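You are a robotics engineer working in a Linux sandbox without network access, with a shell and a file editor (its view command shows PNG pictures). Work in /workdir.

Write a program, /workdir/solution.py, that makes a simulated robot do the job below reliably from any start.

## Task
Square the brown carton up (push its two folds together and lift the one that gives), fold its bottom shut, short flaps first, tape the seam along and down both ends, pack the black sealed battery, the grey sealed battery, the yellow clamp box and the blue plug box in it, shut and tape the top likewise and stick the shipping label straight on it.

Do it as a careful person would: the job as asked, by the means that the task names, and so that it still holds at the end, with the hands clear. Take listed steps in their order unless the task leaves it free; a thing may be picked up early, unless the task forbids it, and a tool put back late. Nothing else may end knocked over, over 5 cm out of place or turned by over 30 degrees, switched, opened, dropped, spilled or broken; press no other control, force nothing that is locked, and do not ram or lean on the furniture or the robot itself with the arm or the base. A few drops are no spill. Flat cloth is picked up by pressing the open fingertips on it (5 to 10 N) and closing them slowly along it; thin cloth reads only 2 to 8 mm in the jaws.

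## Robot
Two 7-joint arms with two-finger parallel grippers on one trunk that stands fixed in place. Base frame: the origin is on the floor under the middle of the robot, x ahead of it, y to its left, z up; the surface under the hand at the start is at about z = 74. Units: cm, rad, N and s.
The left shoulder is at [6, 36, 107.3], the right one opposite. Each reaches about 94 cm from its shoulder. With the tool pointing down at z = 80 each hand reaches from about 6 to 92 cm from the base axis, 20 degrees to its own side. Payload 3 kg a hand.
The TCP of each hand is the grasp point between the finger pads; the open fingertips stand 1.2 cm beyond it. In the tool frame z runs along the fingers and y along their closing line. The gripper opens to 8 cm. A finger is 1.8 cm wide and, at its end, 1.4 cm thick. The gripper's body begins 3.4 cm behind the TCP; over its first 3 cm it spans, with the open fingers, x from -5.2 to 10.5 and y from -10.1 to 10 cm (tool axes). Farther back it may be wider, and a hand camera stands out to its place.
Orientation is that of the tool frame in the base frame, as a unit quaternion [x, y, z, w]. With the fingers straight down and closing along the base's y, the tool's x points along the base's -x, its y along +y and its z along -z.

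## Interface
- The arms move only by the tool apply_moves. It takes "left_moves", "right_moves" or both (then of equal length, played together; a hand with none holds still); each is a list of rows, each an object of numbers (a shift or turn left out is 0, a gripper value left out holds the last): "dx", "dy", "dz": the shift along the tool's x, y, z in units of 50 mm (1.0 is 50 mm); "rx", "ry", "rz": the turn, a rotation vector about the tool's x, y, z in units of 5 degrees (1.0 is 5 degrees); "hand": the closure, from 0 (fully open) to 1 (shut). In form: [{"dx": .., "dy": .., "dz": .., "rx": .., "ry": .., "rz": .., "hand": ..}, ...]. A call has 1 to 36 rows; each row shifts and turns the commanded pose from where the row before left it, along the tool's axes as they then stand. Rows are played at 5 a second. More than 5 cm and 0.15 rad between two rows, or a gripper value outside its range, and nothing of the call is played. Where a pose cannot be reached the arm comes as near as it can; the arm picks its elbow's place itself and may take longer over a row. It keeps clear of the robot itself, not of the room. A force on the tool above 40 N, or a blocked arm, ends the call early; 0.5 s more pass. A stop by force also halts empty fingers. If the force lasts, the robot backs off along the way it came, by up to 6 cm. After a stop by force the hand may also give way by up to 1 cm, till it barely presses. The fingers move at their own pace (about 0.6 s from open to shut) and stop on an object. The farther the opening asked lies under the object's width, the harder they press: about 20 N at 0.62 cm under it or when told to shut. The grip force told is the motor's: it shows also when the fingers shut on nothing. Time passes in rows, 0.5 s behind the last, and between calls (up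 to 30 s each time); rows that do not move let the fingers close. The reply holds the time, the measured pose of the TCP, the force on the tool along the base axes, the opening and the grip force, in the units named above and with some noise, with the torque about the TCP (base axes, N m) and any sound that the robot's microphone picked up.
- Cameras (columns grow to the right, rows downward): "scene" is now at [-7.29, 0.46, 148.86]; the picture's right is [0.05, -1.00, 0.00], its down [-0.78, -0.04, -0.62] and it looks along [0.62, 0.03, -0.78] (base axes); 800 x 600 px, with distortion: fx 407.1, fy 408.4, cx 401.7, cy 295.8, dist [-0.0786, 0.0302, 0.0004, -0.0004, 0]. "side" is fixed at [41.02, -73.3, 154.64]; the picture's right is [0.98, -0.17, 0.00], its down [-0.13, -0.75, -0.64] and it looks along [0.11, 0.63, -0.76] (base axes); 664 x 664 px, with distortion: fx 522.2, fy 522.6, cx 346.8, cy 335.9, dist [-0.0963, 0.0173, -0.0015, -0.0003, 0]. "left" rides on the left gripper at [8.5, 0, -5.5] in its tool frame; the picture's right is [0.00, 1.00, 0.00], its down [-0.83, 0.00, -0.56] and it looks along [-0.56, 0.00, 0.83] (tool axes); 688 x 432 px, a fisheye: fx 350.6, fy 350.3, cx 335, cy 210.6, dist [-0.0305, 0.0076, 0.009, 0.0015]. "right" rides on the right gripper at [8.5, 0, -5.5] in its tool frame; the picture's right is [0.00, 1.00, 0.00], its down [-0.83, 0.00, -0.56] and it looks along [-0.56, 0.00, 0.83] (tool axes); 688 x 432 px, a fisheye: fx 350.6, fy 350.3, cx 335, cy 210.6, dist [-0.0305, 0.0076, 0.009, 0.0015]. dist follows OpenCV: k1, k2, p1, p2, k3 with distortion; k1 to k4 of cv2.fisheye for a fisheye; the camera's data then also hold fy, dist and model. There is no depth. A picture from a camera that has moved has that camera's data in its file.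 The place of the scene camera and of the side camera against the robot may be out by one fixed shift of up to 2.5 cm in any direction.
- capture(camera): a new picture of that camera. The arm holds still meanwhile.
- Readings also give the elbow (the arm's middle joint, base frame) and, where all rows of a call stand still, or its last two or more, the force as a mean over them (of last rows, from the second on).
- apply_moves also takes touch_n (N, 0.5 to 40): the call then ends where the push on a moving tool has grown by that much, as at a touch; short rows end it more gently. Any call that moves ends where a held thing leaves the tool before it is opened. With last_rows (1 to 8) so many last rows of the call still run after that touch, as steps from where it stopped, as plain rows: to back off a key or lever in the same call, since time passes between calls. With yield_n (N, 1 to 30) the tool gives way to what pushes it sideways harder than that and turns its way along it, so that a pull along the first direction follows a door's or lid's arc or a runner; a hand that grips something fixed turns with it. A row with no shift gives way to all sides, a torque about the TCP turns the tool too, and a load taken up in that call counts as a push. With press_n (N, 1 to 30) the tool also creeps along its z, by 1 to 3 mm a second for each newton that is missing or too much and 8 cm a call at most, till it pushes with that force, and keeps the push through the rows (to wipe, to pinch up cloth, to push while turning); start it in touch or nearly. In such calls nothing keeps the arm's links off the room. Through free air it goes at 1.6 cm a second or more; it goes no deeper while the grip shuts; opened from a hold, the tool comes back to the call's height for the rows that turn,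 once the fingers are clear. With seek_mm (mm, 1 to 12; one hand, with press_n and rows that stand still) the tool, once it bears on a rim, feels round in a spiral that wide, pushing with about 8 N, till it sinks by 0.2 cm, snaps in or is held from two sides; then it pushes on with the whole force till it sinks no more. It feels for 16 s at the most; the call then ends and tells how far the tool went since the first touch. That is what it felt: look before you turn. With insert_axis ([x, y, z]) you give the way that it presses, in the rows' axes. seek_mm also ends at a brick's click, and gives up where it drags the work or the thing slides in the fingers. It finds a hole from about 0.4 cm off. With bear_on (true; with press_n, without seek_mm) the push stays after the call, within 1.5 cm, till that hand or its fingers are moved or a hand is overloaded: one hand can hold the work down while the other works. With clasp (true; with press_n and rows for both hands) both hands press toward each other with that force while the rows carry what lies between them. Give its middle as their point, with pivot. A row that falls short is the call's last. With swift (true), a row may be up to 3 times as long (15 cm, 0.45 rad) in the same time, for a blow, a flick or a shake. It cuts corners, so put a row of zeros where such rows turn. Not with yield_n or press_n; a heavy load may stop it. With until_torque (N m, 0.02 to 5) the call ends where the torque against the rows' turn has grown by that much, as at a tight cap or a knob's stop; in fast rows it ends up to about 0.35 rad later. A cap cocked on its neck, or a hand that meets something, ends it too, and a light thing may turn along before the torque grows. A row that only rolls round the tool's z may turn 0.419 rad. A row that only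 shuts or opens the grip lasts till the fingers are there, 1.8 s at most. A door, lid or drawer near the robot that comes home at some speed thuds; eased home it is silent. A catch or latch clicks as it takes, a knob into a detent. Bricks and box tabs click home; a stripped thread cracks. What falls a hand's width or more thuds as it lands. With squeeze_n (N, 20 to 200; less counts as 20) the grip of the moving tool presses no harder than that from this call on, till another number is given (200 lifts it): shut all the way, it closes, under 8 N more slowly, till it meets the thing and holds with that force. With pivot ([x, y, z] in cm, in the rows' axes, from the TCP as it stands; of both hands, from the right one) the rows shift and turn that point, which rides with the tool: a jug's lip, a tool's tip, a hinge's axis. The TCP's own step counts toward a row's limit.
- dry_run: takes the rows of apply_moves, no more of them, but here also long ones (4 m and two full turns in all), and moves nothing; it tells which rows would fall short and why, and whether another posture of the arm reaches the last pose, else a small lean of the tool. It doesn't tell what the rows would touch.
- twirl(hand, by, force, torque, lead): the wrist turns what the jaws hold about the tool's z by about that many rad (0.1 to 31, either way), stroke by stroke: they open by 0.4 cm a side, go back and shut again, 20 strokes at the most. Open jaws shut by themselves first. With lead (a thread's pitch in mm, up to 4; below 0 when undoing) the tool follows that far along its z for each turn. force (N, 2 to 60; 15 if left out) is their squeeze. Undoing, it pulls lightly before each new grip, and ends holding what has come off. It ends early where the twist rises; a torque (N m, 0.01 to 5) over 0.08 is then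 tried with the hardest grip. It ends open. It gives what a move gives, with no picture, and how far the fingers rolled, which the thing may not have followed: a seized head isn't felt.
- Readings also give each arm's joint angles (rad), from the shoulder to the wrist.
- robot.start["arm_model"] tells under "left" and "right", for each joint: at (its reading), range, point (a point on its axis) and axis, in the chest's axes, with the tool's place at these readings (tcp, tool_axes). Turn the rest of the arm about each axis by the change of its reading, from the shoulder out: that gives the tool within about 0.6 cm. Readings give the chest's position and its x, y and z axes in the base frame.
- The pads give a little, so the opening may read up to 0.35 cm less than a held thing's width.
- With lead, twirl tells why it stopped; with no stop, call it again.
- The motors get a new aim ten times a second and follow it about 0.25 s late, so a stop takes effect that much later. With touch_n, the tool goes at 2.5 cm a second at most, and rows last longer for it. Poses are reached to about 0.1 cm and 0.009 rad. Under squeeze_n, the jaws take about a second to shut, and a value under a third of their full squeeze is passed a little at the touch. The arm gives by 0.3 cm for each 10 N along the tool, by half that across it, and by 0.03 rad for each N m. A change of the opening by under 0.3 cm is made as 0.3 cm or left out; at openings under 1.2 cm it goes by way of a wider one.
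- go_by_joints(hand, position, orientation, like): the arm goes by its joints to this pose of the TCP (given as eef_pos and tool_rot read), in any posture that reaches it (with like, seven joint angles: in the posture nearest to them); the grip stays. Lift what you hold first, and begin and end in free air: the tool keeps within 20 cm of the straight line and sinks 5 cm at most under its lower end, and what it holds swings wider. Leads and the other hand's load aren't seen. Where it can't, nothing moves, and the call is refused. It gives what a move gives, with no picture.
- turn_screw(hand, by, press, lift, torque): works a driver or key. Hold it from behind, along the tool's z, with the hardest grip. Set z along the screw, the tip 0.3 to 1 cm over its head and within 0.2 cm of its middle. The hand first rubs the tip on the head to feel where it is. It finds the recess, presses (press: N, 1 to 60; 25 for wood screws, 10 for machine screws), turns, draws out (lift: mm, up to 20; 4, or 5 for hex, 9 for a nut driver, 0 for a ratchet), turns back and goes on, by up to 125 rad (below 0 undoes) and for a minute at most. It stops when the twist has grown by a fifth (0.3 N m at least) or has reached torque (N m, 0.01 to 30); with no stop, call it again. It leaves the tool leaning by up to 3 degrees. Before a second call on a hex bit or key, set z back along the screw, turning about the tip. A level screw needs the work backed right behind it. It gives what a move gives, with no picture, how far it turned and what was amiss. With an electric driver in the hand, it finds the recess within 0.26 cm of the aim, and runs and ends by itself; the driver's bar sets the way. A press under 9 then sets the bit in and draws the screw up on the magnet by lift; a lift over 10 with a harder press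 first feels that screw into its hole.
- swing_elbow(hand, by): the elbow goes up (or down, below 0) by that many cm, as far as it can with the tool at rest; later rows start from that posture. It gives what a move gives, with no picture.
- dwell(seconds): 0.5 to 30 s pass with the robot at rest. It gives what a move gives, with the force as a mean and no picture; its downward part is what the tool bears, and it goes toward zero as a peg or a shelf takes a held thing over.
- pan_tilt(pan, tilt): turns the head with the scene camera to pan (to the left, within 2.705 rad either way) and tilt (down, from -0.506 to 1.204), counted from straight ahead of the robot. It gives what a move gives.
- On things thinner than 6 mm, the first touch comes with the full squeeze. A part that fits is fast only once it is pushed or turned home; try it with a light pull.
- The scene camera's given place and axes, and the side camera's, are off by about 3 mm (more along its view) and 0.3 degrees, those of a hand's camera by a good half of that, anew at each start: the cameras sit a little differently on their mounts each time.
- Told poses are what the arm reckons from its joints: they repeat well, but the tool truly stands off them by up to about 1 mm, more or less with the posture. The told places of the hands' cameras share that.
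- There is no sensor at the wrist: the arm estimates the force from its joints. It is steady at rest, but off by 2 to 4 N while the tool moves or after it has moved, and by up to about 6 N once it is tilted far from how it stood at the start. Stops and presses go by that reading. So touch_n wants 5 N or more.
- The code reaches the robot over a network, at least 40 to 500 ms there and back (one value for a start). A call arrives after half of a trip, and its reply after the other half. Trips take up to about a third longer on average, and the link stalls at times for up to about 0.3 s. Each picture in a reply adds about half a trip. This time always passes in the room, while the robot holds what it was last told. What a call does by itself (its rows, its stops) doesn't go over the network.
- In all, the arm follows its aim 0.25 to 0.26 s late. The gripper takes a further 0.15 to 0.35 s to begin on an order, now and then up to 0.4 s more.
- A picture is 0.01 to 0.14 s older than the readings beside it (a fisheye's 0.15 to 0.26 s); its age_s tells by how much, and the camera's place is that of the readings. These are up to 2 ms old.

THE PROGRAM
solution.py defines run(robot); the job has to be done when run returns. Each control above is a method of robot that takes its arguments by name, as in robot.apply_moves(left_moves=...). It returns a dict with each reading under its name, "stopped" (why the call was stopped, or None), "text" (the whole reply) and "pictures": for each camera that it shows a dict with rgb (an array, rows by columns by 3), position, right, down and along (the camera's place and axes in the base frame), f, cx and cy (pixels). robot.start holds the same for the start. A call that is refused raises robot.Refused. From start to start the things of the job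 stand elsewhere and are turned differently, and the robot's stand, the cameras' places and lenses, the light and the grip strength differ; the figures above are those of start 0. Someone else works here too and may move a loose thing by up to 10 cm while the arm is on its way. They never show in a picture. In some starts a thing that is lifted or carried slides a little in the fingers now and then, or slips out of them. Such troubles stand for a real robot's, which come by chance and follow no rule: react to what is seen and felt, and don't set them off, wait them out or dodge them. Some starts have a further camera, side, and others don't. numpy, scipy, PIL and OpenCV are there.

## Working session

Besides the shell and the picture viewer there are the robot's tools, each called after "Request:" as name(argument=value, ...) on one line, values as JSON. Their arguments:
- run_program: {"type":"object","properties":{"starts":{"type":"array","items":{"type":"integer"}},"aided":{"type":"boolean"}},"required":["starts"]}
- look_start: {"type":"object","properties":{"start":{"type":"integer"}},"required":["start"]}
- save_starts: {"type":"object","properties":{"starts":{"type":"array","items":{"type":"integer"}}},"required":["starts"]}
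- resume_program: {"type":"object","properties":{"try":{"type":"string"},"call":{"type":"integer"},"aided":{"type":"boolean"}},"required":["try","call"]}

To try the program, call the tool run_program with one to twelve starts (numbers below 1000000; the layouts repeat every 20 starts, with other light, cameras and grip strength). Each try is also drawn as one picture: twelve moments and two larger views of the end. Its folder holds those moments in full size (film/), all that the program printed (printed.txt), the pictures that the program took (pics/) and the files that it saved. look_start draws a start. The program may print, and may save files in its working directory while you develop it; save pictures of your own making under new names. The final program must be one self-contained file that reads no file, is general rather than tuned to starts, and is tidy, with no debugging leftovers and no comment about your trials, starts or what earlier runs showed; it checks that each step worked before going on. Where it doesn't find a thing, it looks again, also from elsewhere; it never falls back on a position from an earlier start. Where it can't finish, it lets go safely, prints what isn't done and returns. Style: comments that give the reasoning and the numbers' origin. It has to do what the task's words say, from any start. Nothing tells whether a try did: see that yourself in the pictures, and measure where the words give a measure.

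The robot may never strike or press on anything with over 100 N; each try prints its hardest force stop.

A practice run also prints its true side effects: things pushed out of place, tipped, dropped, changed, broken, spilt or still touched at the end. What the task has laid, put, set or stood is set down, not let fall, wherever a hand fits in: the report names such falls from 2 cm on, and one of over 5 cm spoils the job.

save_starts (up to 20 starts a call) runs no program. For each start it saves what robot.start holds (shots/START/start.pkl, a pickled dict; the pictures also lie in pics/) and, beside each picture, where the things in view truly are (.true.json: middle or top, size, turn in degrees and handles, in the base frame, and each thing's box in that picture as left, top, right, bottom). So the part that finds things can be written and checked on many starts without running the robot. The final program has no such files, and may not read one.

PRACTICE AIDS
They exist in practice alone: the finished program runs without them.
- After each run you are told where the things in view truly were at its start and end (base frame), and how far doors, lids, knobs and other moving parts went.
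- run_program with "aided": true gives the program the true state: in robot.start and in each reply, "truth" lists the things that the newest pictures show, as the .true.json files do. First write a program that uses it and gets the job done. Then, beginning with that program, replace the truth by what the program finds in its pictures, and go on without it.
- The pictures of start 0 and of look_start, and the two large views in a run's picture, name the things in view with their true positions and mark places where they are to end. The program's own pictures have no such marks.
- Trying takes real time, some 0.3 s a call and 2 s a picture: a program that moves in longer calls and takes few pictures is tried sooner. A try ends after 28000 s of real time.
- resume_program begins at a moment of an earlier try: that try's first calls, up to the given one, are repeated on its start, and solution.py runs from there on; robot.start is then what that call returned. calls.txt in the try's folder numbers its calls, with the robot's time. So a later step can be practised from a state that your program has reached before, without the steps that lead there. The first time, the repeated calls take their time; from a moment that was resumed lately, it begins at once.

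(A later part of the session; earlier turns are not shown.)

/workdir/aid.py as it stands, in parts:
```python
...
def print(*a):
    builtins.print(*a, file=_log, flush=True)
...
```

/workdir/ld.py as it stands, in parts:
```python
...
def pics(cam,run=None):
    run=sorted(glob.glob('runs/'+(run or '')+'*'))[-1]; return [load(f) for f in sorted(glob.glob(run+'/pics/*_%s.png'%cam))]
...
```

Request:
run_program(starts=[0,1,2,3,4,6], aided=true)

```text
start 0: the program ran to its end; ended at 904 s after 400 calls; force stops 3, the hardest at 47 N; side effects: pk twelve was dropped, not set down; black sealed battery was let fall 17 cm into its place; picture: runs/072_start0/film.png
truly, at the start (base frame, cm): brown carton middle [43.2, -5.8, 74.2], turned -82.0 degrees; black sealed battery middle [40.6, 14.4, 76.9], turned 77.0 degrees; brown carton inside top [38.8, -6.5, 82.8], turned -82.0 degrees; grey sealed battery middle [58.9, 22.3, 76.9], turned -57.0 degrees; yellow clamp box middle [48.5, 32.6, 76.0], turned 30.0 degrees; blue plug box middle [66.3, 3.9, 76.2], turned 57.0 degrees; shipping label middle [72.8, -38.3, 81.5], turned -95.0 degrees; brown carton right top flap middle [55.1, -24.8, 74.5], turned to -0.0 degrees (shut 90.0, open 0.0); brown carton back top flap middle [55.0, -21.3, 75.2], turned to 0.0 degrees (shut 90.0, open 0.0); label feeder middle [75.4, -38.5, 77.7], turned -95.0 degrees; brown carton right wall middle [46.2, -26.2, 74.5], turned to 2.0 degrees (shut 90.0, open 0.0); red tape gun middle [50.1, -49.4, 76.9], turned 31.0 degrees; brown carton back wall middle [45.7, -22.7, 75.2], turned to 178.0 degrees (shut 90.0, open 0.0); brown carton right bottom flap middle [37.3, -27.4, 74.5], turned to -0.0 degrees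 (shut 90.0, open 0.0); brown carton back bottom flap middle [36.4, -24.0, 75.2], turned to 0.0 degrees (shut 90.0, open 0.0); carton leaflet middle [93.8, -23.7, 87.3], turned -91.0 degrees
truly, at the end (base frame, cm): brown carton middle [51.6, 15.3, 79.6], turned 1.0 degrees; black sealed battery middle [51.1, 6.9, 79.3], turned 102.0 degrees; brown carton inside top [51.7, 6.7, 75.0], turned 1.0 degrees; grey sealed battery middle [62.7, 40.7, 76.9], turned 0.0 degrees; yellow clamp box middle [61.4, 2.9, 76.8], turned -90.0 degrees; blue plug box middle [43.1, 3.4, 77.1], turned 92.0 degrees; shipping label middle [72.8, -38.3, 81.5], turned -95.0 degrees; brown carton front top flap middle [51.6, 15.1, 89.0], turned to -1.1 degrees (shut 90.0, open 0.0); red tape gun middle [50.5, -49.6, 76.9], turned 31.0 degrees; brown carton left top flap middle [39.7, 6.2, 88.4], turned to -0.0 degrees (shut 90.0, open 0.0); brown carton back top flap middle [52.2, -4.8, 87.8], turned to -35.4 degrees (shut 90.0, open 0.0)
truly, parts that move: brown carton right top flap turns from 90 (shut) to 0 (open) degrees: -0 at the start, -0 to -0 on the way, 0 at the end; brown carton back top flap turns from 90 (shut) to 0 (open) degrees: 0 at the start, -62.9 to 3.3 on the way, -35.4 at the end; brown carton right wall turns from 90 (shut) to 0 (open) degrees: 2 at the start, 2 to 134.6 on the way, 88.9 at the end; brown carton back wall turns from 90 (shut) to 0 (open) degrees: 178 at the start, 45.4 to 178 on the way, 91.1 at the end; brown carton right bottom flap turns from 90 (shut) to 0 (open) degrees: -0 at the start, -0 to 116.1 on the way, 89.7 at the end; brown carton back bottom flap turns from 90 (shut) to 0 (open) degrees: 0 at the start, -63.9 to 90.3 on the way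, 88.7 at the end; brown carton left wall turns from 90 (shut) to 0 (open) degrees: 2 at the start, 2 to 134.6 on the way, 88.9 at the end; brown carton left bottom flap turns from 90 (shut) to 0 (open) degrees: 0 at the start, 0 to 115.2 on the way, 89.7 at the end
Stopped: the grey sealed battery does not go into the carton. Not done: packing it, folding the top, taping the top, sticking the label on.

start 1: the program ran to its end; ended at 1102 s after 456 calls; force stops 1, the hardest at 40 N; side effects: none; picture: runs/072_start1/film.png
truly, at the start (base frame, cm): brown carton middle [43.1, 8.4, 74.2], turned -83.0 degrees; black sealed battery middle [45.0, 26.8, 76.9], turned -179.0 degrees; brown carton inside top [38.7, 7.8, 82.8], turned -83.0 degrees; grey sealed battery middle [37.6, 39.5, 76.9], turned 81.0 degrees; yellow clamp box middle [63.9, 15.5, 76.0], turned 167.0 degrees; blue plug box middle [64.9, 40.4, 76.2], turned 139.0 degrees; shipping label middle [63.0, -34.0, 81.5], turned -91.0 degrees; brown carton back top flap middle [54.5, -7.4, 75.2], turned to 0.0 degrees (shut 90.0, open 0.0); brown carton back wall middle [45.1, -8.5, 75.2], turned to 178.0 degrees (shut 90.0, open 0.0); brown carton back bottom flap middle [35.8, -9.6, 75.2], turned to 0.0 degrees (shut 90.0, open 0.0); brown carton front top flap middle [52.4, 9.5, 74.2], turned to 0.0 degrees (shut 90.0, open 0.0); label feeder middle [65.6, -34.0, 77.7], turned -91.0 degrees; brown carton left top flap middle [51.6, 12.9, 74.9], turned to 0.0 degrees (shut 90.0, open 0.0); red tape gun middle [39.4, -34.7, 76.9], turned 34.0 degrees; brown carton left wall middle [42.7, 11.8, 74.9], turned to 2.0 degrees (shut 90.0, open 0.0); carton leaflet middle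 [83.1, 4.3, 87.3], turned -83.0 degrees
truly, at the end (base frame, cm): brown carton middle [51.3, 15.5, 79.2], turned 0.0 degrees; black sealed battery middle [46.3, 3.9, 77.6], turned 91.0 degrees; brown carton inside top [51.3, 6.9, 74.8], turned 0.0 degrees; grey sealed battery middle [52.8, 4.1, 77.2], turned 90.0 degrees; yellow clamp box middle [60.8, 3.3, 76.7], turned 88.0 degrees; blue plug box middle [41.8, 3.9, 77.0], turned 91.0 degrees; shipping label middle [52.2, 2.8, 84.5], turned -89.0 degrees; red tape gun middle [39.6, -35.2, 76.9], turned 33.0 degrees; label feeder middle [65.6, -34.0, 77.7], turned -91.0 degrees; brown carton front top flap middle [51.3, 11.2, 84.3], turned to 90.2 degrees (shut 90.0, open 0.0); brown carton left top flap middle [43.6, 6.9, 83.9], turned to 89.9 degrees (shut 90.0, open 0.0)
truly, parts that move: brown carton back top flap turns from 90 (shut) to 0 (open) degrees: 0 at the start, -63.7 to 90.3 on the way, 90.1 at the end; brown carton back wall turns from 90 (shut) to 0 (open) degrees: 178 at the start, 45.4 to 178 on the way, 91.2 at the end; brown carton back bottom flap turns from 90 (shut) to 0 (open) degrees: 0 at the start, -63 to 90.3 on the way, 90 at the end; brown carton front top flap turns from 90 (shut) to 0 (open) degrees: 0 at the start, -1.9 to 90.3 on the way, 90.2 at the end; brown carton left top flap turns from 90 (shut) to 0 (open) degrees: 0 at the start, 0 to 113.4 on the way, 89.9 at the end; brown carton left wall turns from 90 (shut) to 0 (open) degrees: 2 at the start, 2 to 134.6 on the way, 88.8 at the end; brown carton left bottom flap turns from 90 (shut) to 0 (open) degrees: 0 at the start, 0 to 113.9 on the way, 89.7 at the end; brown carton front bottom flap turns from 90 (shut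) to 0 (open) degrees: 0 at the start, 0 to 90.3 on the way, 90 at the end

start 2: the program ran to its end; ended at 1060 s after 444 calls; force stops 0; side effects: none; picture: runs/072_start2/film.png
truly, at the start (base frame, cm): brown carton middle [44.3, 8.2, 74.2], turned -74.0 degrees; black sealed battery middle [48.5, 29.0, 76.9], turned -165.0 degrees; brown carton inside top [40.0, 7.0, 82.8], turned -74.0 degrees; grey sealed battery middle [35.0, 41.9, 76.9], turned -62.0 degrees; yellow clamp box middle [44.9, 40.9, 76.0], turned 171.0 degrees; blue plug box middle [59.9, 32.0, 76.2], turned 115.0 degrees; shipping label middle [67.0, -28.1, 81.5], turned -86.0 degrees; brown carton back top flap middle [57.9, -5.6, 75.2], turned to 0.0 degrees (shut 90.0, open 0.0); brown carton right top flap middle [58.5, -9.1, 74.5], turned to -0.0 degrees (shut 90.0, open 0.0); brown carton back wall middle [48.9, -8.1, 75.2], turned to 178.0 degrees (shut 90.0, open 0.0); brown carton right wall middle [49.9, -11.5, 74.5], turned to 2.0 degrees (shut 90.0, open 0.0); carton leaflet middle [87.6, 2.9, 87.3], turned -91.0 degrees; brown carton front top flap middle [53.4, 10.8, 74.2], turned to 0.0 degrees (shut 90.0, open 0.0); brown carton left top flap middle [52.0, 14.0, 74.9], turned to 0.0 degrees (shut 90.0, open 0.0); label feeder middle [69.6, -27.9, 77.7], turned -86.0 degrees; brown carton back bottom flap middle [39.9, -10.7, 75.2], turned to 0.0 degrees (shut 90.0, open 0.0)
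truly, at the end (base frame, cm): brown carton middle [51.7, 15.8, 79.2], turned -1.0 degrees; black sealed battery middle [46.6, 4.5, 77.6], turned 90.0 degrees; brown carton inside top [51.7, 7.1, 74.8], turned -1.0 degrees; grey sealed battery middle [53.1, 4.5, 77.2], turned -91.0 degrees; yellow clamp box middle [61.1, 3.8, 76.7], turned 87.0 degrees; blue plug box middle [42.1, 4.4, 77.0], turned 90.0 degrees; shipping label middle [52.4, 3.0, 84.5], turned -91.0 degrees; red tape gun middle [47.0, -32.6, 76.9], turned 32.0 degrees; brown carton front top flap middle [51.7, 11.5, 84.3], turned to 90.2 degrees (shut 90.0, open 0.0); brown carton left top flap middle [43.9, 7.2, 83.9], turned to 89.9 degrees (shut 90.0, open 0.0)
truly, parts that move: brown carton back top flap turns from 90 (shut) to 0 (open) degrees: 0 at the start, -62.8 to 90.3 on the way, 89.9 at the end; brown carton right top flap turns from 90 (shut) to 0 (open) degrees: -0 at the start, -0 to 115.1 on the way, 89.9 at the end; brown carton back wall turns from 90 (shut) to 0 (open) degrees: 178 at the start, 45 to 178 on the way, 91.1 at the end; brown carton right wall turns from 90 (shut) to 0 (open) degrees: 2 at the start, 2 to 135 on the way, 88.9 at the end; brown carton front top flap turns from 90 (shut) to 0 (open) degrees: 0 at the start, -1.5 to 90.3 on the way, 90.2 at the end; brown carton left top flap turns from 90 (shut) to 0 (open) degrees: 0 at the start, 0 to 113.3 on the way, 89.9 at the end; brown carton back bottom flap turns from 90 (shut) to 0 (open) degrees: 0 at the start, -63.4 to 90.3 on the way, 90 at the end; brown carton right bottom flap turns from 90 (shut) to 0 (open) degrees: -0 at the start, -0 to 114.5 on the way, 89.7 at the end

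start 3: the program ran to its end; ended at 1034 s after 458 calls; force stops 0; side effects: none; picture: runs/072_start3/film.png
truly, at the start (base frame, cm): brown carton middle [39.1, 5.9, 74.2], turned -95.0 degrees; black sealed battery middle [68.8, 19.3, 76.9], turned -55.0 degrees; brown carton inside top [34.7, 6.2, 82.8], turned -95.0 degrees; grey sealed battery middle [32.9, 28.0, 76.9], turned -74.0 degrees; yellow clamp box middle [42.6, 33.9, 76.0], turned -144.0 degrees; blue plug box middle [55.4, 25.1, 76.2], turned -166.0 degrees; shipping label middle [61.1, -36.6, 81.5], turned -86.0 degrees; carton leaflet middle [85.9, -13.5, 87.3], turned -93.0 degrees; brown carton back top flap middle [47.0, -11.9, 75.2], turned to 0.0 degrees (shut 90.0, open 0.0); brown carton right top flap middle [46.3, -15.4, 74.5], turned to -0.0 degrees (shut 90.0, open 0.0); label feeder middle [63.7, -36.4, 77.7], turned -86.0 degrees; brown carton front top flap middle [48.5, 5.0, 74.2], turned to 0.0 degrees (shut 90.0, open 0.0); brown carton back wall middle [37.7, -11.1, 75.2], turned to 178.0 degrees (shut 90.0, open 0.0); brown carton right wall middle [37.4, -14.6, 74.5], turned to 2.0 degrees (shut 90.0, open 0.0); brown carton left top flap middle [48.4, 8.6, 74.9], turned to 0.0 degrees (shut 90.0, open 0.0); brown carton left wall middle [39.5, 9.4, 74.9], turned to 2.0 degrees (shut 90.0, open 0.0)
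truly, at the end (base frame, cm): brown carton middle [51.6, 15.7, 79.2], turned 0.0 degrees; black sealed battery middle [46.4, 4.2, 77.6], turned -90.0 degrees; brown carton inside top [51.6, 7.0, 74.8], turned 0.0 degrees; grey sealed battery middle [53.0, 4.2, 77.2], turned -90.0 degrees; yellow clamp box middle [60.9, 3.0, 76.7], turned 89.0 degrees; blue plug box middle [42.0, 3.9, 77.0], turned 90.0 degrees; shipping label middle [52.2, 2.7, 84.5], turned -90.0 degrees; red tape gun middle [40.8, -41.0, 76.9], turned 34.0 degrees; label feeder middle [63.7, -36.4, 77.7], turned -86.0 degrees; brown carton front top flap middle [51.6, 11.4, 84.3], turned to 90.2 degrees (shut 90.0, open 0.0); brown carton left top flap middle [43.8, 7.1, 83.9], turned to 89.9 degrees (shut 90.0, open 0.0)
truly, parts that move: brown carton back top flap turns from 90 (shut) to 0 (open) degrees: 0 at the start, -63.3 to 90.3 on the way, 90 at the end; brown carton right top flap turns from 90 (shut) to 0 (open) degrees: -0 at the start, -0 to 113.7 on the way, 89.9 at the end; brown carton front top flap turns from 90 (shut) to 0 (open) degrees: 0 at the start, -3.2 to 90.3 on the way, 90.2 at the end; brown carton back wall turns from 90 (shut) to 0 (open) degrees: 178 at the start, 45 to 178 on the way, 90.8 at the end; brown carton right wall turns from 90 (shut) to 0 (open) degrees: 2 at the start, 2 to 135 on the way, 89.2 at the end; brown carton left top flap turns from 90 (shut) to 0 (open) degrees: 0 at the start, -0.1 to 113.5 on the way, 89.9 at the end; brown carton left wall turns from 90 (shut) to 0 (open) degrees: 2 at the start, 2 to 135 on the way, 89.2 at the end; brown carton left bottom flap turns from 90 (shut) to 0 (open) degrees: 0 at the start, 0 to 113.7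 on the way, 89.7 at the end

start 4: the program ran to its end; ended at 566 s after 217 calls; force stops 2, the hardest at 55 N; side effects: none; picture: runs/072_start4/film.png
truly, at the start (base frame, cm): brown carton middle [53.6, 3.1, 74.2], turned -123.0 degrees; black sealed battery middle [34.7, 24.1, 76.9], turned 66.0 degrees; brown carton inside top [49.9, 5.5, 82.8], turned -123.0 degrees; grey sealed battery middle [55.6, 27.8, 76.9], turned 121.0 degrees; yellow clamp box middle [40.6, 38.6, 76.0], turned 85.0 degrees; blue plug box middle [68.1, 30.8, 76.2], turned 101.0 degrees; shipping label middle [65.6, -29.2, 81.5], turned -90.0 degrees; brown carton back wall middle [44.5, -11.2, 75.2], turned to 178.0 degrees (shut 90.0, open 0.0); brown carton back top flap middle [52.4, -16.3, 75.2], turned to 0.0 degrees (shut 90.0, open 0.0); brown carton back bottom flap middle [36.6, -6.2, 75.2], turned to 0.0 degrees (shut 90.0, open 0.0); brown carton left wall middle [55.5, 6.0, 74.9], turned to 2.0 degrees (shut 90.0, open 0.0); brown carton right bottom flap middle [35.0, -9.3, 74.5], turned to -0.0 degrees (shut 90.0, open 0.0); brown carton front top flap middle [61.5, -2.0, 74.2], turned to 0.0 degrees (shut 90.0, open 0.0); brown carton front bottom flap middle [45.7, 8.1, 74.2], turned to 0.0 degrees (shut 90.0, open 0.0); brown carton left top flap middle [63.1, 1.2, 74.9], turned to 0.0 degrees (shut 90.0, open 0.0); brown carton left bottom flap middle [48.0, 10.9, 74.9], turned to 0.0 degrees (shut 90.0, open 0.0)
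truly, at the end (base frame, cm): brown carton middle [52.0, 16.8, 87.6], turned -179.0 degrees; black sealed battery middle [51.1, 49.0, 76.9], turned -180.0 degrees; brown carton inside top [52.2, 8.1, 92.1], turned -179.0 degrees; grey sealed battery middle [62.3, 48.0, 76.9], turned 180.0 degrees; yellow clamp box middle [71.0, 40.9, 76.0], turned 90.0 degrees; blue plug box middle [72.1, 31.8, 76.2], turned 90.0 degrees; shipping label middle [65.6, -29.2, 81.5], turned -90.0 degrees; brown carton front bottom flap middle [52.1, 12.4, 92.7], turned to 90.3 degrees (shut 90.0, open 0.0); brown carton right bottom flap middle [44.2, 7.9, 92.3], turned to 90.0 degrees (shut 90.0, open 0.0); brown carton right wall middle [39.8, 7.9, 87.6], turned to 89.0 degrees (shut 90.0, open 0.0); brown carton front top flap middle [52.0, 16.8, 78.3], turned to -0.3 degrees (shut 90.0, open 0.0); brown carton left bottom flap middle [59.9, 8.3, 92.3], turned to 90.0 degrees (shut 90.0, open 0.0); brown carton back bottom flap middle [51.9, 3.7, 92.7], turned to 90.1 degrees (shut 90.0, open 0.0); label feeder middle [68.2, -29.2, 77.7], turned -90.0 degrees
truly, parts that move: brown carton back wall turns from 90 (shut) to 0 (open) degrees: 178 at the start, 45 to 178 on the way, 91 at the end; brown carton back top flap turns from 90 (shut) to 0 (open) degrees: 0 at the start, 0 to 3.3 on the way, 0.7 at the end; brown carton back bottom flap turns from 90 (shut) to 0 (open) degrees: 0 at the start, -63.6 to 90.3 on the way, 90.1 at the end; brown carton left wall turns from 90 (shut) to 0 (open) degrees: 2 at the start, 2 to 135 on the way, 89 at the end; brown carton right bottom flap turns from 90 (shut) to 0 (open) degrees: -0 at the start, -0 to 115.4 on the way, 90 at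 the end; brown carton front top flap turns from 90 (shut) to 0 (open) degrees: 0 at the start, -1.8 to 2.7 on the way, -0.3 at the end; brown carton front bottom flap turns from 90 (shut) to 0 (open) degrees: 0 at the start, -0.4 to 90.3 on the way, 90.3 at the end; brown carton left top flap turns from 90 (shut) to 0 (open) degrees: 0 at the start, 0 to 0 on the way, -0 at the end
Stopped: stopped in row 7 (right hand): the force on the tool passed its limit at 55 N (the readings are from after the stop); the commanded pose is now the measured one. Not done: taping the bottom, turning the carton over, packing it, folding the top, taping the top, sticking the label on.

start 6: the program ran to its end; ended at 1009 s after 420 calls; force stops 0; side effects: none; picture: runs/072_start6/film.png
truly, at the start (base frame, cm): black sealed battery middle [41.8, 24.7, 76.9], turned -150.0 degrees; brown carton inside top [62.5, 0.5, 82.8], turned -169.0 degrees; grey sealed battery middle [49.1, 36.1, 76.9], turned 26.0 degrees; yellow clamp box middle [71.0, 17.2, 76.0], turned -66.0 degrees; blue plug box middle [64.8, 41.3, 76.2], turned 56.0 degrees; shipping label middle [70.5, -35.0, 81.5], turned -90.0 degrees; brown carton back top flap middle [48.4, -16.3, 75.2], turned to 0.0 degrees (shut 90.0, open 0.0); brown carton front top flap middle [65.1, -13.2, 74.2], turned to 0.0 degrees (shut 90.0, open 0.0); brown carton left top flap middle [68.4, -12.1, 74.9], turned to 0.0 degrees (shut 90.0, open 0.0); brown carton back wall middle [46.6, -7.1, 75.2], turned to 178.0 degrees (shut 90.0, open 0.0); brown carton right top flap middle [44.8, -16.5, 74.5], turned to -0.0 degrees (shut 90.0, open 0.0); brown carton left wall middle [66.8, -3.3, 74.9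], turned to 2.0 degrees (shut 90.0, open 0.0); brown carton right wall middle [43.2, -7.7, 74.5], turned to 2.0 degrees (shut 90.0, open 0.0); brown carton back bottom flap middle [44.9, 2.2, 75.2], turned to 0.0 degrees (shut 90.0, open 0.0); brown carton front bottom flap middle [61.6, 5.3, 74.2], turned to 0.0 degrees (shut 90.0, open 0.0); brown carton left bottom flap middle [65.1, 5.6, 74.9], turned to 0.0 degrees (shut 90.0, open 0.0)
truly, at the end (base frame, cm): brown carton middle [51.9, 15.7, 79.2], turned 0.0 degrees; black sealed battery middle [46.7, 4.2, 77.6], turned 90.0 degrees; brown carton inside top [51.8, 7.0, 74.8], turned 0.0 degrees; grey sealed battery middle [53.4, 4.3, 77.2], turned -91.0 degrees; yellow clamp box middle [61.2, 3.4, 76.7], turned -94.0 degrees; blue plug box middle [42.3, 4.2, 77.0], turned 90.0 degrees; shipping label middle [51.4, 3.0, 84.5], turned -91.0 degrees; red tape gun middle [52.2, -40.1, 76.9], turned 33.0 degrees; brown carton front top flap middle [51.8, 11.4, 84.3], turned to 90.2 degrees (shut 90.0, open 0.0); brown carton left top flap middle [44.1, 7.2, 83.9], turned to 89.9 degrees (shut 90.0, open 0.0)
truly, parts that move: brown carton back top flap turns from 90 (shut) to 0 (open) degrees: 0 at the start, -63.2 to 90.3 on the way, 90.1 at the end; brown carton front top flap turns from 90 (shut) to 0 (open) degrees: 0 at the start, -2.6 to 90.3 on the way, 90.2 at the end; brown carton left top flap turns from 90 (shut) to 0 (open) degrees: 0 at the start, 0 to 113.5 on the way, 89.9 at the end; brown carton back wall turns from 90 (shut) to 0 (open) degrees: 178 at the start, 45.3 to 178 on the way, 91.1 at the end; brown carton right top flap turns from 90 (shut) to 0 (open) degrees: -0 at the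 start, -0.1 to 114.6 on the way, 89.9 at the end; brown carton left wall turns from 90 (shut) to 0 (open) degrees: 2 at the start, 2 to 134.7 on the way, 88.9 at the end; brown carton right wall turns from 90 (shut) to 0 (open) degrees: 2 at the start, 2 to 134.7 on the way, 88.9 at the end; brown carton back bottom flap turns from 90 (shut) to 0 (open) degrees: 0 at the start, -63.3 to 90.3 on the way, 90 at the end
```

```bash
cd /workdir && for s in 0 1 2 3 4 6; do echo "## $s"; W=400 ./lg 072_start$s | grep -E 'TROUBLE|FAILED|!!|out of r|hand o|# label|covered|taped \w|snap|take_gun \(|thud|crack' | grep -v TOUCH | sed -E 's/ [fkrl][bt]=-?[0-9]+//g; s/B\[[^ ]* //; s/ J\[[^ ]*//; s/ +/ /g' | cut -c1-170; done
```

```text
## 0
 214.8 park:116 L[50.6,25.7,109.9] F[-3,-1,2] g8.0 R[51.4,-13.8,109.9] F[-0,0,2] g8.0 right hand orow 5 (row 5: joint 7 at its end (1 is at the shoulder); short by 0.8 cm
 > take_gun ((50.1, -49.5, 30.8 deg), '[50.9, -49.1, 76.9] 31.0 t0')
 475.9 run_tape:816 R[26.9,3.0,111.8] F[-1,1,-2] g2.5/20N snap 
 > taped True
 578.6 covered:880 L[52.1,8.1,101.0] F[-1,-0,-1] g8.0 C[51.8,15.8,80.1]/0/t93 w=88 
 578.6 covered:882 PIC ['left']
 > covered 1
 621.3 covered:880 L[52.2,7.9,101.1] F[-1,-2,1] g8.0 w=88 
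 621.3 covered:882 PIC ['left']
 > covered 44
 623.4 covered:880 L[52.0,8.1,101.0] F[-1,-1,0] g8.0 
 623.4 covered:882 PIC ['left']
 > covered 45
 669.0 covered:880 L[52.3,7.9,101.2] F[-1,-1,-1] g8.0 w=88 
 669.0 covered:882 PIC ['left']
 > covered 99
 671.1 covered:880 L[52.0,8.1,101.0] F[-2,-1,-1] g8.0 
 671.1 covered:882 PIC ['left']
 > covered 100
 706.4 covered:880 L[52.3,8.1,101.0] F[-2,-3,-0] g8.0 w=88 thud 
 706.4 covered:882 PIC ['left']
 > covered 139
 708.3 covered:880 L[52.1,8.1,101.0] F[-1,-3,-0] g8.0 
 708.3 covered:882 PIC ['left']
 > covered 139
 727.9 put_in:857 L[52.9,3.3,86.6] F[-3,-2,3] g2.5/20N bla[51.2,7.3,79.2]/99/t89 blu[43.2,3.8,77.1]/91/t1 gre[52.8,2.7,86.6]/-91/t14 yel[61.5,3.0,76.8]/-91/t1 !! row 10 (
TROUBLE Trouble('the grey sealed battery does not go into the carton') ['pack:905', 'pack_item:891', 'g:1075', 'put_in:860']
 784.5 covered:880 L[51.7,7.8,101.0] F[-1,-1,1] g8.0 
 784.5 covered:882 PIC ['left']
 > covered 140
 803.9 put_in:857 L[52.1,3.4,88.9] F[-2,-2,-0] g2.5/19N bla[51.0,7.2,79.3]/101/t89 blu[43.0,3.7,77.1]/91/t1 gre[52.0,3.0,87.1]/-90/t1 w=88 yel[61.3,3.1,76.8]/-90/t1 !! ro
TROUBLE Trouble('the grey sealed battery does not go into the carton') ['pack:905', 'pack_item:891', 'g:1075', 'put_in:860']
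 860.1 covered:880 L[51.8,7.8,101.0] F[-2,-1,-2] g8.0 
 860.1 covered:882 PIC ['left']
 > covered 140
 879.4 put_in:857 L[52.5,3.2,89.1] F[-3,0,-1] g2.5/19N bla[51.2,7.1,79.3]/102/t89 blu[43.1,3.6,77.1]/91/t1 gre[52.4,2.8,87.3]/-90/t3 w=88 yel[61.4,3.0,76.8]/-90/t1 !! row
FAILED Trouble('the grey sealed battery does not go into the carton') ['go:1877', '<lambda>:1750', 'attempt:872', 'pack:1674', 'pack_item:1660', 'g:1844', 'put_in:1629']
TROUBLE Trouble('the grey sealed battery does not go into the carton') ['pack:905', 'pack_item:891', 'g:1075', 'put_in:860']
## 1
 212.9 park:116 L[50.5,32.6,110.0] F[-3,3,2] g8.0 R[50.7,-6.5,110.0] F[1,1,-6] g8.0 right hand orow 5 (row 5: joint 7 at its end (1 is at the shoulder); short by 1.2 cm a
 > take_gun ((39.2, -35.0, 33.7 deg), '[40.0, -34.6, 76.9] 34.0 t0')
 444.0 run_tape:813 R[28.8,7.3,101.7] F[-3,1,-9] g2.2/31N Gh[-0.1,-0.0,0.0]/-1/t89 w=88 snap 
 > taped True
 556.4 covered:880 L[50.7,8.0,100.9] F[0,-1,2] g8.0 w=88 
 556.4 covered:882 PIC ['left']
 > covered 1
 608.3 covered:880 L[50.9,7.9,100.9] F[-0,-2,-1] g8.0 w=88 
 608.3 covered:882 PIC ['left']
 > covered 50
 610.5 covered:880 L[50.8,8.0,101.0] F[-0,-2,-1] g8.0 
 610.5 covered:882 PIC ['left']
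 > covered 49
 658.2 covered:880 L[50.8,8.1,101.1] F[-1,-2,0] g8.0 w=88 
 658.2 covered:882 PIC ['left']
 > covered 105
 660.4 covered:880 L[50.8,7.9,100.9] F[-0,-1,2] g8.0 w=88 
 660.4 covered:882 PIC ['left']
 > covered 105
 700.5 covered:880 L[50.9,7.9,101.0] F[-2,0,-1] g8.0 w=88 
 700.5 covered:882 PIC ['left']
 > covered 135
 702.6 covered:880 L[50.8,8.0,100.9] F[-2,1,-1] g8.0 
 702.6 covered:882 PIC ['left']
 > covered 137
 722.9 put_in:857 L[51.1,3.7,87.4] F[1,-1,-4] g2.5/30N bla[45.8,3.4,77.7]/90/t1 blu[41.3,3.4,77.0]/90/t1 gre[51.1,2.9,85.6]/91/t22 w=88 yel[60.3,2.7,76.8]/88/t1 !! row 10
TROUBLE Trouble('the grey sealed battery does not go into the carton') ['pack:905', 'pack_item:891', 'g:1075', 'put_in:860']
 781.9 covered:880 L[50.8,7.9,101.0] F[-1,-2,1] g8.0 
 781.9 covered:882 PIC ['left']
 > covered 135
 813.9 covered:880 L[50.9,8.0,101.1] F[1,-2,-0] g8.0 w=88 
 813.9 covered:882 PIC ['left']
 > covered 167
 > take_gun ((39.2, -35.2, 33.3 deg), '[40.0, -34.8, 76.9] 34.0 t0')
 970.3 run_tape:790 R[64.1,6.9,101.2] F[5,2,-10] g2.3/31N Gh[0.0,0.1,0.0]/1/t90 w=88 snap, rip, rip 
1002.0 run_tape:813 R[24.0,6.9,89.5] F[-3,2,-9] g2.2/30N Gh[-0.3,-0.1,-0.0]/0/t90 w=88 rip, snap, rip 
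1004.6 run_tape:813 R[28.3,7.0,93.4] F[-3,2,-9] g2.2/31N Gh[-0.2,-0.0,0.0]/0/t90 w=88 snap 
 > taped True
# label 0.5764218945645627 0.9903846153846154
## 2
 197.4 park:116 L[51.5,34.6,109.9] F[-1,-0,-2] g8.0 R[51.4,-4.5,109.9] F[-6,0,0] g8.0 right hand orow 5 (row 5: joint 7 at its end (1 is at the shoulder); short by 1.3 cm
 > take_gun ((44.9, -32.9, 33.0 deg), '[45.6, -32.5, 76.9] 33.0 t0')
 466.2 run_tape:816 R[26.5,3.3,111.5] F[-6,1,-4] g2.5/21N Gh[-0.4,-0.7,-0.0]/-2/t89 w=88 snap 
 > taped True
 572.1 covered:880 L[51.9,8.3,100.8] F[-2,1,1] g8.0 C[51.7,16.0,80.6]/0/t95 w=88 
 572.1 covered:882 PIC ['left']
 > covered 16
 617.1 covered:880 L[51.9,8.2,100.9] F[-0,1,-0] g8.0 w=88 
 617.1 covered:882 PIC ['left']
 > covered 54
 619.3 covered:880 L[52.0,8.2,101.0] F[-2,-0,1] g8.0 
 619.3 covered:882 PIC ['left']
 > covered 55
 665.5 covered:880 L[52.0,8.2,100.8] F[-1,0,1] g8.0 w=88 
 665.5 covered:882 PIC ['left']
 > covered 109
 667.6 covered:880 L[52.0,8.2,101.0] F[-2,0,1] g8.0 
 667.6 covered:882 PIC ['left']
 > covered 106
 708.0 covered:880 L[52.0,8.2,100.9] F[-2,-2,1] g8.0 w=88 
 708.0 covered:882 PIC ['left']
 > covered 139
 710.2 covered:880 L[51.9,8.2,101.0] F[-1,1,0] g8.0 
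 710.2 covered:882 PIC ['left']
 > covered 137
 742.3 covered:880 L[51.9,8.1,100.8] F[-2,-1,0] g8.0 w=88 
 742.3 covered:882 PIC ['left']
 > covered 176
 > take_gun ((45.1, -32.9, 32.9 deg), '[45.9, -32.4, 76.9] 33.0 t0')
 899.5 run_tape:790 R[63.9,7.3,101.1] F[-4,0,-5] g2.4/21N Gh[0.1,0.3,0.2]/9/t93 w=88 snap, rip, rip 
 935.7 run_tape:813 R[25.9,8.1,89.5] F[-11,1,-2] g2.4/21N Gh[-0.5,-0.4,0.2]/1/t91 w=88 rip, snap, rip 
 965.8 run_tape:816 R[26.7,4.1,103.2] F[-7,0,-3] g2.6/20N Gh[-0.6,-0.8,0.0]/1/t91 w=88 snap 
 > taped True
# label -0.10204189845854739 0.9519230769230769
## 3
 211.2 park:116 L[51.4,32.0,110.0] F[1,0,1] g8.0 R[50.7,-7.2,110.0] F[0,-1,1] g8.0 right hand orow 5 (row 5: joint 7 at its end (1 is at the shoulder); short by 1.1 cm an
 > take_gun ((39.4, -41.2, 35.1 deg), '[40.1, -40.7, 76.9] 35.0 t0')
 465.3 run_tape:816 R[26.9,2.8,111.7] F[-0,0,-5] g2.5/23N Gh[-0.4,-0.7,-0.1]/0/t89 w=89 snap 
 > taped True
 569.3 covered:880 L[51.9,8.0,100.9] F[1,1,-0] g8.0 w=89 
 569.3 covered:882 PIC ['left']
 > covered 1
 616.6 covered:880 L[52.0,7.8,100.9] F[0,-0,1] g8.0 w=89 
 616.6 covered:882 PIC ['left']
 > covered 48
 618.5 covered:880 L[51.9,7.9,101.0] F[0,0,1] g8.0 
 618.5 covered:882 PIC ['left']
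 > covered 49
 661.9 covered:880 L[52.0,7.8,100.8] F[1,0,0] g8.0 w=89 
 661.9 covered:882 PIC ['left']
 > covered 103
 663.7 covered:880 L[51.9,7.9,101.0] F[1,1,0] g8.0 
 663.7 covered:882 PIC ['left']
 > covered 102
 702.6 covered:880 L[52.0,7.9,100.8] F[1,-1,-1] g8.0 w=89 
 702.6 covered:882 PIC ['left']
 > covered 133
 704.5 covered:880 L[51.9,7.9,101.0] F[1,-0,-1] g8.0 
 704.5 covered:882 PIC ['left']
 > covered 132
 735.8 covered:880 L[51.9,7.9,101.0] F[1,1,0] g8.0 w=89 
 735.8 covered:882 PIC ['left']
 > covered 165
 > take_gun ((39.2, -41.1, 34.8 deg), '[39.9, -40.8, 76.9] 34.0 t0')
 885.8 run_tape:790 R[64.3,6.8,101.3] F[4,-2,-6] g2.4/23N Gh[0.0,0.2,0.1]/10/t93 w=89 snap, rip, rip 
 920.2 run_tape:813 R[26.1,7.0,89.5] F[-1,-1,-5] g2.4/23N Gh[-0.4,-0.5,-0.0]/1/t91 w=89 rip, snap, rip 
 948.7 run_tape:816 R[26.8,3.0,103.3] F[2,1,-5] g2.5/23N Gh[-0.4,-0.7,-0.0]/1/t91 w=89 snap 
 > taped True
# label -0.7019237826082906 0.8571428571428571
## 4
 215.9 park:116 L[52.2,32.5,110.0] F[-0,1,-2] g8.0 R[51.8,-6.7,110.0] F[-3,0,-2] g8.0 right hand orow 5 (row 5: joint 7 at its end (1 is at the shoulder); short by 1.2 cm
 > take_gun ((44.0, -41.5, 33.4 deg), '[44.7, -41.0, 76.9] 33.0 t0')
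 460.9 run_tape:813 R[30.3,7.5,102.3] F[-7,-2,-8] g2.2/42N Gh[-0.1,-0.1,0.0]/-1/t90 w=89 snap 
 468.1 run_tape:818 L[49.8,27.7,101.8] F[-0,0,-2] g8.0 R[55.7,-14.5,111.3] F[-3,-1,-3] g0.0 Gh[-26.6,-4.4,1.8]/175/t67 w=89 thud !! row 12 (right hand): the held thing le
TROUBLE Trouble('stopped in row 12 (right hand): the held thing left the tool; the commanded pose is now the measured one') ['tape:837', 'run_tape:818', 'go:1036', 'go:-5
 518.6 take_gun:695 R[68.0,-1.0,88.2] F[-1,-1,-2] g5.5 !! row 7 (right hand): the force on the tool passed its limit at 54 N (the readings are from after the stop)
TROUBLE Trouble('stopped in row 7 (right hand): the force on the tool passed its limit at 54 N (the readings are from after the ['take_gun:695', 'travel:-518', 'go:1036',
 549.5 take_gun:695 R[68.0,-1.1,88.2] F[-0,-1,-2] g5.5 !! row 7 (right hand): the force on the tool passed its limit at 55 N (the readings are from after the stop)
FAILED Trouble('stopped in row 7 (right hand): the force on the tool passed its limit at 55 N (the readings are from after the stop); the commanded pose is now the measur
TROUBLE Trouble('stopped in row 7 (right hand): the force on the tool passed its limit at 55 N (the readings are from after the ['take_gun:695', 'travel:-518', 'go:1036',
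## 6
 219.0 park:116 L[52.5,32.5,110.0] F[-0,-3,1] g8.0 R[52.1,-6.5,109.9] F[-2,1,0] g8.0 right hand orow 5 (row 5: joint 7 at its end (1 is at the shoulder); short by 1.3 cm 
 > take_gun ((49.6, -40.5, 35.0 deg), '[50.3, -40.1, 76.9] 35.0 t0')
 451.1 run_tape:813 R[30.1,6.9,101.8] F[-4,0,-6] g2.3/24N Gh[-0.4,-0.2,0.1]/3/t91 w=88 snap 
 > taped True
 557.1 covered:880 L[51.9,8.3,100.9] F[0,0,0] g8.0 C[51.8,15.8,80.2]/0/t93 w=88 
 557.1 covered:882 PIC ['left']
 > covered 0
 605.1 covered:880 L[52.0,8.1,100.9] F[0,-1,0] g8.0 w=88 
 605.1 covered:882 PIC ['left']
 > covered 50
 607.1 covered:880 L[51.9,8.2,101.0] F[1,-1,0] g8.0 
 607.1 covered:882 PIC ['left']
 > covered 50
 652.5 covered:880 L[52.0,8.1,100.9] F[-1,-2,0] g8.0 w=88 
 652.5 covered:882 PIC ['left']
 > covered 104
 654.5 covered:880 L[51.9,8.2,101.1] F[-0,-2,1] g8.0 
 654.5 covered:882 PIC ['left']
 > covered 104
 693.4 covered:880 L[52.0,8.1,101.0] F[-1,-1,1] g8.0 w=88 
 693.4 covered:882 PIC ['left']
 > covered 134
 695.4 covered:880 L[51.9,8.3,100.9] F[-0,-2,1] g8.0 
 695.4 covered:882 PIC ['left']
 > covered 134
 728.3 covered:880 L[52.0,8.2,100.8] F[-1,-1,0] g8.0 w=88 
 728.3 covered:882 PIC ['left']
 > covered 162
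 > take_gun ((50.1, -40.4, 34.9 deg), '[50.9, -40.0, 76.9] 35.0 t0')
 878.5 run_tape:790 R[65.3,7.5,101.2] F[4,1,-7] g2.2/24N Gh[0.1,0.0,0.1]/6/t91 w=88 snap, rip, rip 
 911.2 run_tape:813 R[25.2,7.5,89.5] F[-7,0,-3] g2.2/23N Gh[-0.2,-0.2,0.2]/1/t91 w=88 rip, snap, rip 
 916.1 run_tape:813 R[30.9,7.6,94.4] F[-11,2,-3] g2.3/24N Gh[-0.2,-0.1,0.1]/1/t91 w=88 snap 
 > taped True
# label -0.8117554618327454 0.9905660377358491
```

```bash
cd /workdir && ./lq 072_start0 175 | awk '$1>671 && $1<707' | grep -v '>' ; ./lq 072_start4 170 | awk '$1>455 && $1<520' | grep -v refine; grep -c . runs/072_start0/calls.txt; head -c 600 runs/072_start0/calls.txt
```

```text
 671.1 covered:880 L[52.0,8.1,101.0] F[-2,-1,-1] g8.0
 671.1 covered:882 PIC ['left']
 675.8 pick:280 L[50.8,42.0,89.8] F[-3,-2,0] g8.0
 675.8 still_ther:263 PIC ['left']
 677.9 pick:286 L[50.9,41.9,83.1] F[-2,-2,0] g6.7
 680.5 pick:287 L[51.0,41.9,78.6] F[-2,-1,-0] g6.7
 682.6 pick:288 L[50.9,42.0,78.7] F[-2,-0,-1] g4.3/20N R[44.0,-7.2,88.6] F[-1,-2,6] g0.3
 684.3 pick:290 L[51.0,42.0,86.6] F[-2,-1,-6] g4.3/19N
 688.6 carry:304 L[52.2,3.5,100.9] F[-1,-0,-5] g4.3/20N
 691.4 put_in:857 L[51.5,4.6,84.2] F[-0,3,0] g4.3/19N C[52.0,15.5,79.7]/-1/t92 bla[51.5,3.5,82.8]/90/t47 blu[43.2,3.8,77.1]/91/t2 w=88 yel[61.5,3.0,76.8]/-91/t2
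 693.0 put_in:858 L[51.3,4.5,84.2] F[-2,-1,-3] g4.3/19N bla[51.2,3.4,82.9]/96/t48 blu[43.2,3.7,77.1]/91/t1 w=88 yel[61.5,3.0,76.8]/-91/t1  !! row 4 (left hand): TOUCH
 695.1 put_in:863 L[51.3,4.5,84.1] F[-1,-2,1] g7.3 bla[50.8,6.7,79.3]/89/t88 blu[43.2,3.7,77.1]/91/t1 w=88 yel[61.5,3.0,76.8]/-91/t1
 697.3 put_in:864 L[52.8,4.3,82.5] F[-3,-2,-0] g7.4 bla[51.1,6.7,79.3]/98/t89 blu[43.2,3.7,77.1]/91/t1 yel[61.5,3.0,76.8]/-91/t1
 699.2 put_in:866 L[52.9,4.3,82.5] F[-2,-0,-0] g4.5/20N R[44.0,-7.3,88.7] F[-1,-0,3] g0.3 bla[52.4,7.0,79.3]/91/t89 blu[43.2,3.7,77.1]/91/t1 yel[61.5,3.0,76.8]/-91/t1
 700.5 put_in:868 L[52.9,4.3,82.5] F[-2,-3,-0] g4.5/19N bla[52.4,7.0,79.3]/95/t89 blu[43.2,3.7,77.1]/91/t1 yel[61.5,3.0,76.8]/-91/t1  !! row 3 (left hand): TOUCH
 702.1 put_in:872 L[52.9,4.4,82.5] F[-3,-2,-1] g4.5/19N bla[52.4,7.1,79.3]/101/t89 blu[43.2,3.7,77.0]/91/t1 yel[61.5,3.0,76.8]/-91/t1  !! row 4 (left hand): TOUCH
 704.4 put_in:876 L[52.2,3.8,101.0] F[-2,-2,-7] g4.5/20N bla[51.7,6.4,97.8]/129/t89 blu[43.2,3.7,77.1]/91/t1 w=88 yel[61.5,3.0,76.8]/-91/t1
 706.4 covered:880 L[52.3,8.1,101.0] F[-2,-3,-0] g8.0 w=88 thud
 706.4 covered:882 PIC ['left']
 456.7 run_tape:813 R[25.3,7.5,98.0] F[-6,-1,-4] g2.2/42N Gh[-0.1,-0.1,0.0]/0/t90 w=89 rip
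 459.5 run_tape:813 R[29.6,7.5,101.8] F[-6,-2,-8] g2.2/41N Gh[-0.0,-0.2,0.0]/0/t90 w=89
 460.9 run_tape:813 R[30.3,7.5,102.3] F[-7,-2,-8] g2.2/42N Gh[-0.1,-0.1,0.0]/-1/t90 w=89 snap
 464.9 run_tape:816 R[26.7,3.4,111.5] F[-2,-1,-8] g2.2/41N Gh[-0.1,-0.1,0.1]/-1/t90 w=89
 468.1 run_tape:818 L[49.8,27.7,101.8] F[-0,0,-2] g8.0 R[55.7,-14.5,111.3] F[-3,-1,-3] g0.0 Gh[-26.6,-4.4,1.8]/175/t67 w=89 thud !! row 12 (right hand): the held thing le
 469.3 let_go:91 L[49.8,27.8,101.8] F[-1,0,-1] g8.0 R[55.7,-14.5,111.3] F[-3,-2,-2] g0.0 w=89
 471.1 let_go:92 L[49.8,31.5,106.5] F[-1,1,-1] g8.0
 474.1 park:116
 475.5 let_go:91 R[55.7,-14.5,111.3] F[-2,-2,-2] g2.5
 477.1 let_go:92 R[55.6,-20.5,111.3] F[-2,-1,-2] g2.5
 483.5 park:116 R[42.0,-42.0,110.1] F[1,-1,-1] g8.0
 486.5 watch:126 L[45.0,24.9,114.3] F[-2,0,2] g8.0 R[45.0,-10.2,114.3] F[-2,-3,-1] g8.0 w=89
 486.5 watch:128 PIC ['left']
 486.5 watch:128 PIC ['right']
 491.2 park:116 R[41.9,-42.0,110.1] F[-2,1,-2] g8.0
 493.7 take_gun:685 R[39.0,-46.9,96.7] F[-1,-0,-1] g8.0
 493.7 take_gun:687 PIC ['right']
 497.1 park:116 R[42.0,-42.0,110.0] F[-0,-1,-1] g8.0
 497.1 look_aroun:133 PIC ['scene']
 501.0 look_aroun:136 L[51.7,30.0,112.2] F[1,-1,1] g8.0 w=89
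 501.0 look_aroun:137 PIC ['left']
 504.4 park:116 R[42.0,-42.0,110.0] F[0,0,-0] g8.0
 507.0 look_aroun:136 R[51.6,-28.0,112.3] F[-1,-2,-0] g8.0
 507.0 look_aroun:137 PIC ['right']
 515.1 take_gun:685 R[69.2,-1.5,96.6] F[0,-1,-1] g8.0 G[62.9,-4.6,76.9]/-167/t0 w=89
 515.1 take_gun:687 PIC ['right']
 518.6 take_gun:695 R[68.0,-1.0,88.2] F[-1,-1,-2] g5.5   !! row 7 (right hand): the force on the tool passed its limit at 54 N (the readings are from after the stop)
 519.8 let_go:91 R[68.0,-1.1,88.2] F[-1,-2,-1] g5.5 w=89
400
1 1.2 s pan_tilt
2 3.9 s apply_moves
3 4.1 s capture
4 7.3 s apply_moves
5 7.5 s capture
6 8.0 s capture
7 12.3 s dry_run
8 16.8 s apply_moves
9 17.0 s capture
10 18.4 s apply_moves
11 20.9 s apply_moves
12 22.4 s apply_moves
13 24.0 s apply_moves
14 25.4 s apply_moves
15 25.7 s dry_run
16 27.4 s apply_moves
17 27.7 s capture
18 28.2 s dry_run
19 29.7 s apply_moves
20 30.0 s capture
21 31.9 s apply_moves
22 34.6 s apply_moves
23 36.5 s apply_moves
24 38.0 s apply_moves
25 38.3 s dry_run
26 43.1 s apply_moves
27 45.2 s apply_moves
28 46.6 s apply_moves
29 47.9 s apply_moves
30 48.2 s dry_run
31
```

View /workdir/runs/072_start4/film.png

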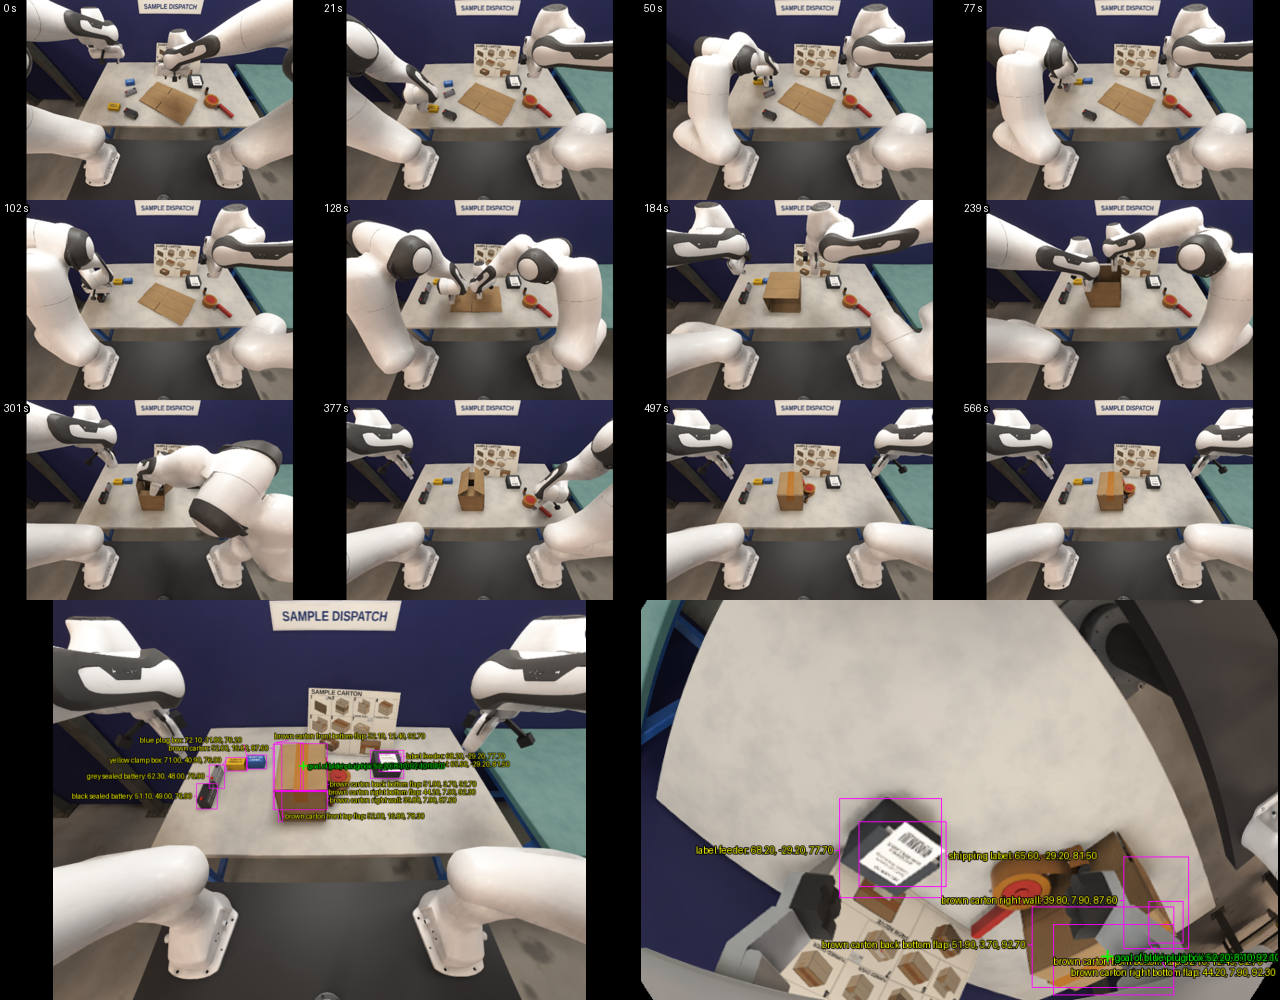

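```bash
cd /workdir && ./lq 072_start6 150 | awk '$1>916 && $1<985' | grep -v '>' | head -24; python3 - <<'EOF'
import json
for s in (2,6):
  for l in open('runs/072_start%d/pics.jsonl'%s):
    p=json.loads(l)
    if p['t']>850: print(s,p['t'],p['at'],[t['centre'] for t in p['truth'] if t['name']=='red tape gun'])
EOF
```

```text
 916.1 run_tape:813 R[30.9,7.6,94.4] F[-11,2,-3] g2.3/24N Gh[-0.2,-0.1,0.1]/1/t91 w=88 snap
 920.1 run_tape:816 R[26.3,3.5,102.9] F[-0,2,-7] g2.2/24N Gh[-0.2,-0.1,0.2]/1/t91 w=88
 923.6 run_tape:818 L[49.8,29.0,93.5] F[-1,-2,0] g8.0 R[62.2,-16.5,109.4] F[-3,2,-7] g2.2/24N Gh[-0.1,-0.1,0.1]/6/t91 w=88
 926.6 return_gun:728 R[55.6,-32.9,95.3] F[1,0,-3] g2.2/24N Gh[-0.2,-0.1,0.2]/2/t91 w=88
 934.7 return_gun:729 R[49.0,-43.5,77.8] F[-1,-2,-5] g2.2/23N Gh[-0.2,-0.1,0.1]/46/t3 w=88
 935.9 return_gun:729 R[49.0,-43.5,77.7] F[-1,-2,-3] g2.2/23N Gh[-0.1,-0.2,0.1]/35/t2 w=88
 937.2 return_gun:730 R[48.9,-43.5,77.1] F[0,-2,-2] g2.2/24N Gh[-0.2,-0.2,0.1]/35/t1 w=88
 938.6 return_gun:731 L[49.8,29.0,93.5] F[-1,-2,-0] g8.0 R[49.0,-43.5,77.1] F[-1,-1,-0] g3.6 G[50.4,-40.5,76.9]/35/t0 w=88
 940.6 return_gun:733 R[47.9,-44.2,89.0] F[-1,-1,-0] g3.6
 944.2 park:116 R[41.8,-42.0,110.0] F[-0,-2,1] g8.0
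 947.1 watch:126 L[45.1,25.6,113.0] F[-1,-1,0] g8.0 R[44.9,-10.8,113.1] F[-2,-1,-0] g8.0 w=88
 947.1 watch:128 PIC ['left']
 947.1 watch:128 PIC ['right']
 951.6 taped:825 L[68.0,10.5,94.3] F[-0,-2,1] g8.0 R[36.0,4.4,94.4] F[-2,-2,0] g8.0
 951.6 taped:828 PIC ['left']
 951.6 taped:828 PIC ['right']
 957.9 park:116 R[42.0,-42.0,110.1] F[-2,0,-0] g8.0
 960.0 park:118 R[42.0,-42.0,110.0] F[-1,-1,1] g8.0
 963.5 take_label:923 R[67.3,-34.3,96.8] F[-1,-1,-1] g8.0
 963.5 take_label:924 PIC ['right']
 967.9 take_label:936 R[64.1,-34.8,86.1] F[-2,-1,0] g4.2
 970.5 take_label:937 R[67.0,-34.9,82.2] F[-5,-3,2] g4.2
 972.0 take_label:938 R[67.7,-34.9,84.0] F[-3,-2,-0] g4.2
 974.3 take_label:939 R[67.3,-34.9,84.5] F[-0,-1,-2] g0.0Traceback (most recent call last):
  File "<stdin>", line 5, in <module>
TypeError: '>' not supported between instances of 'NoneType' and 'int'
```

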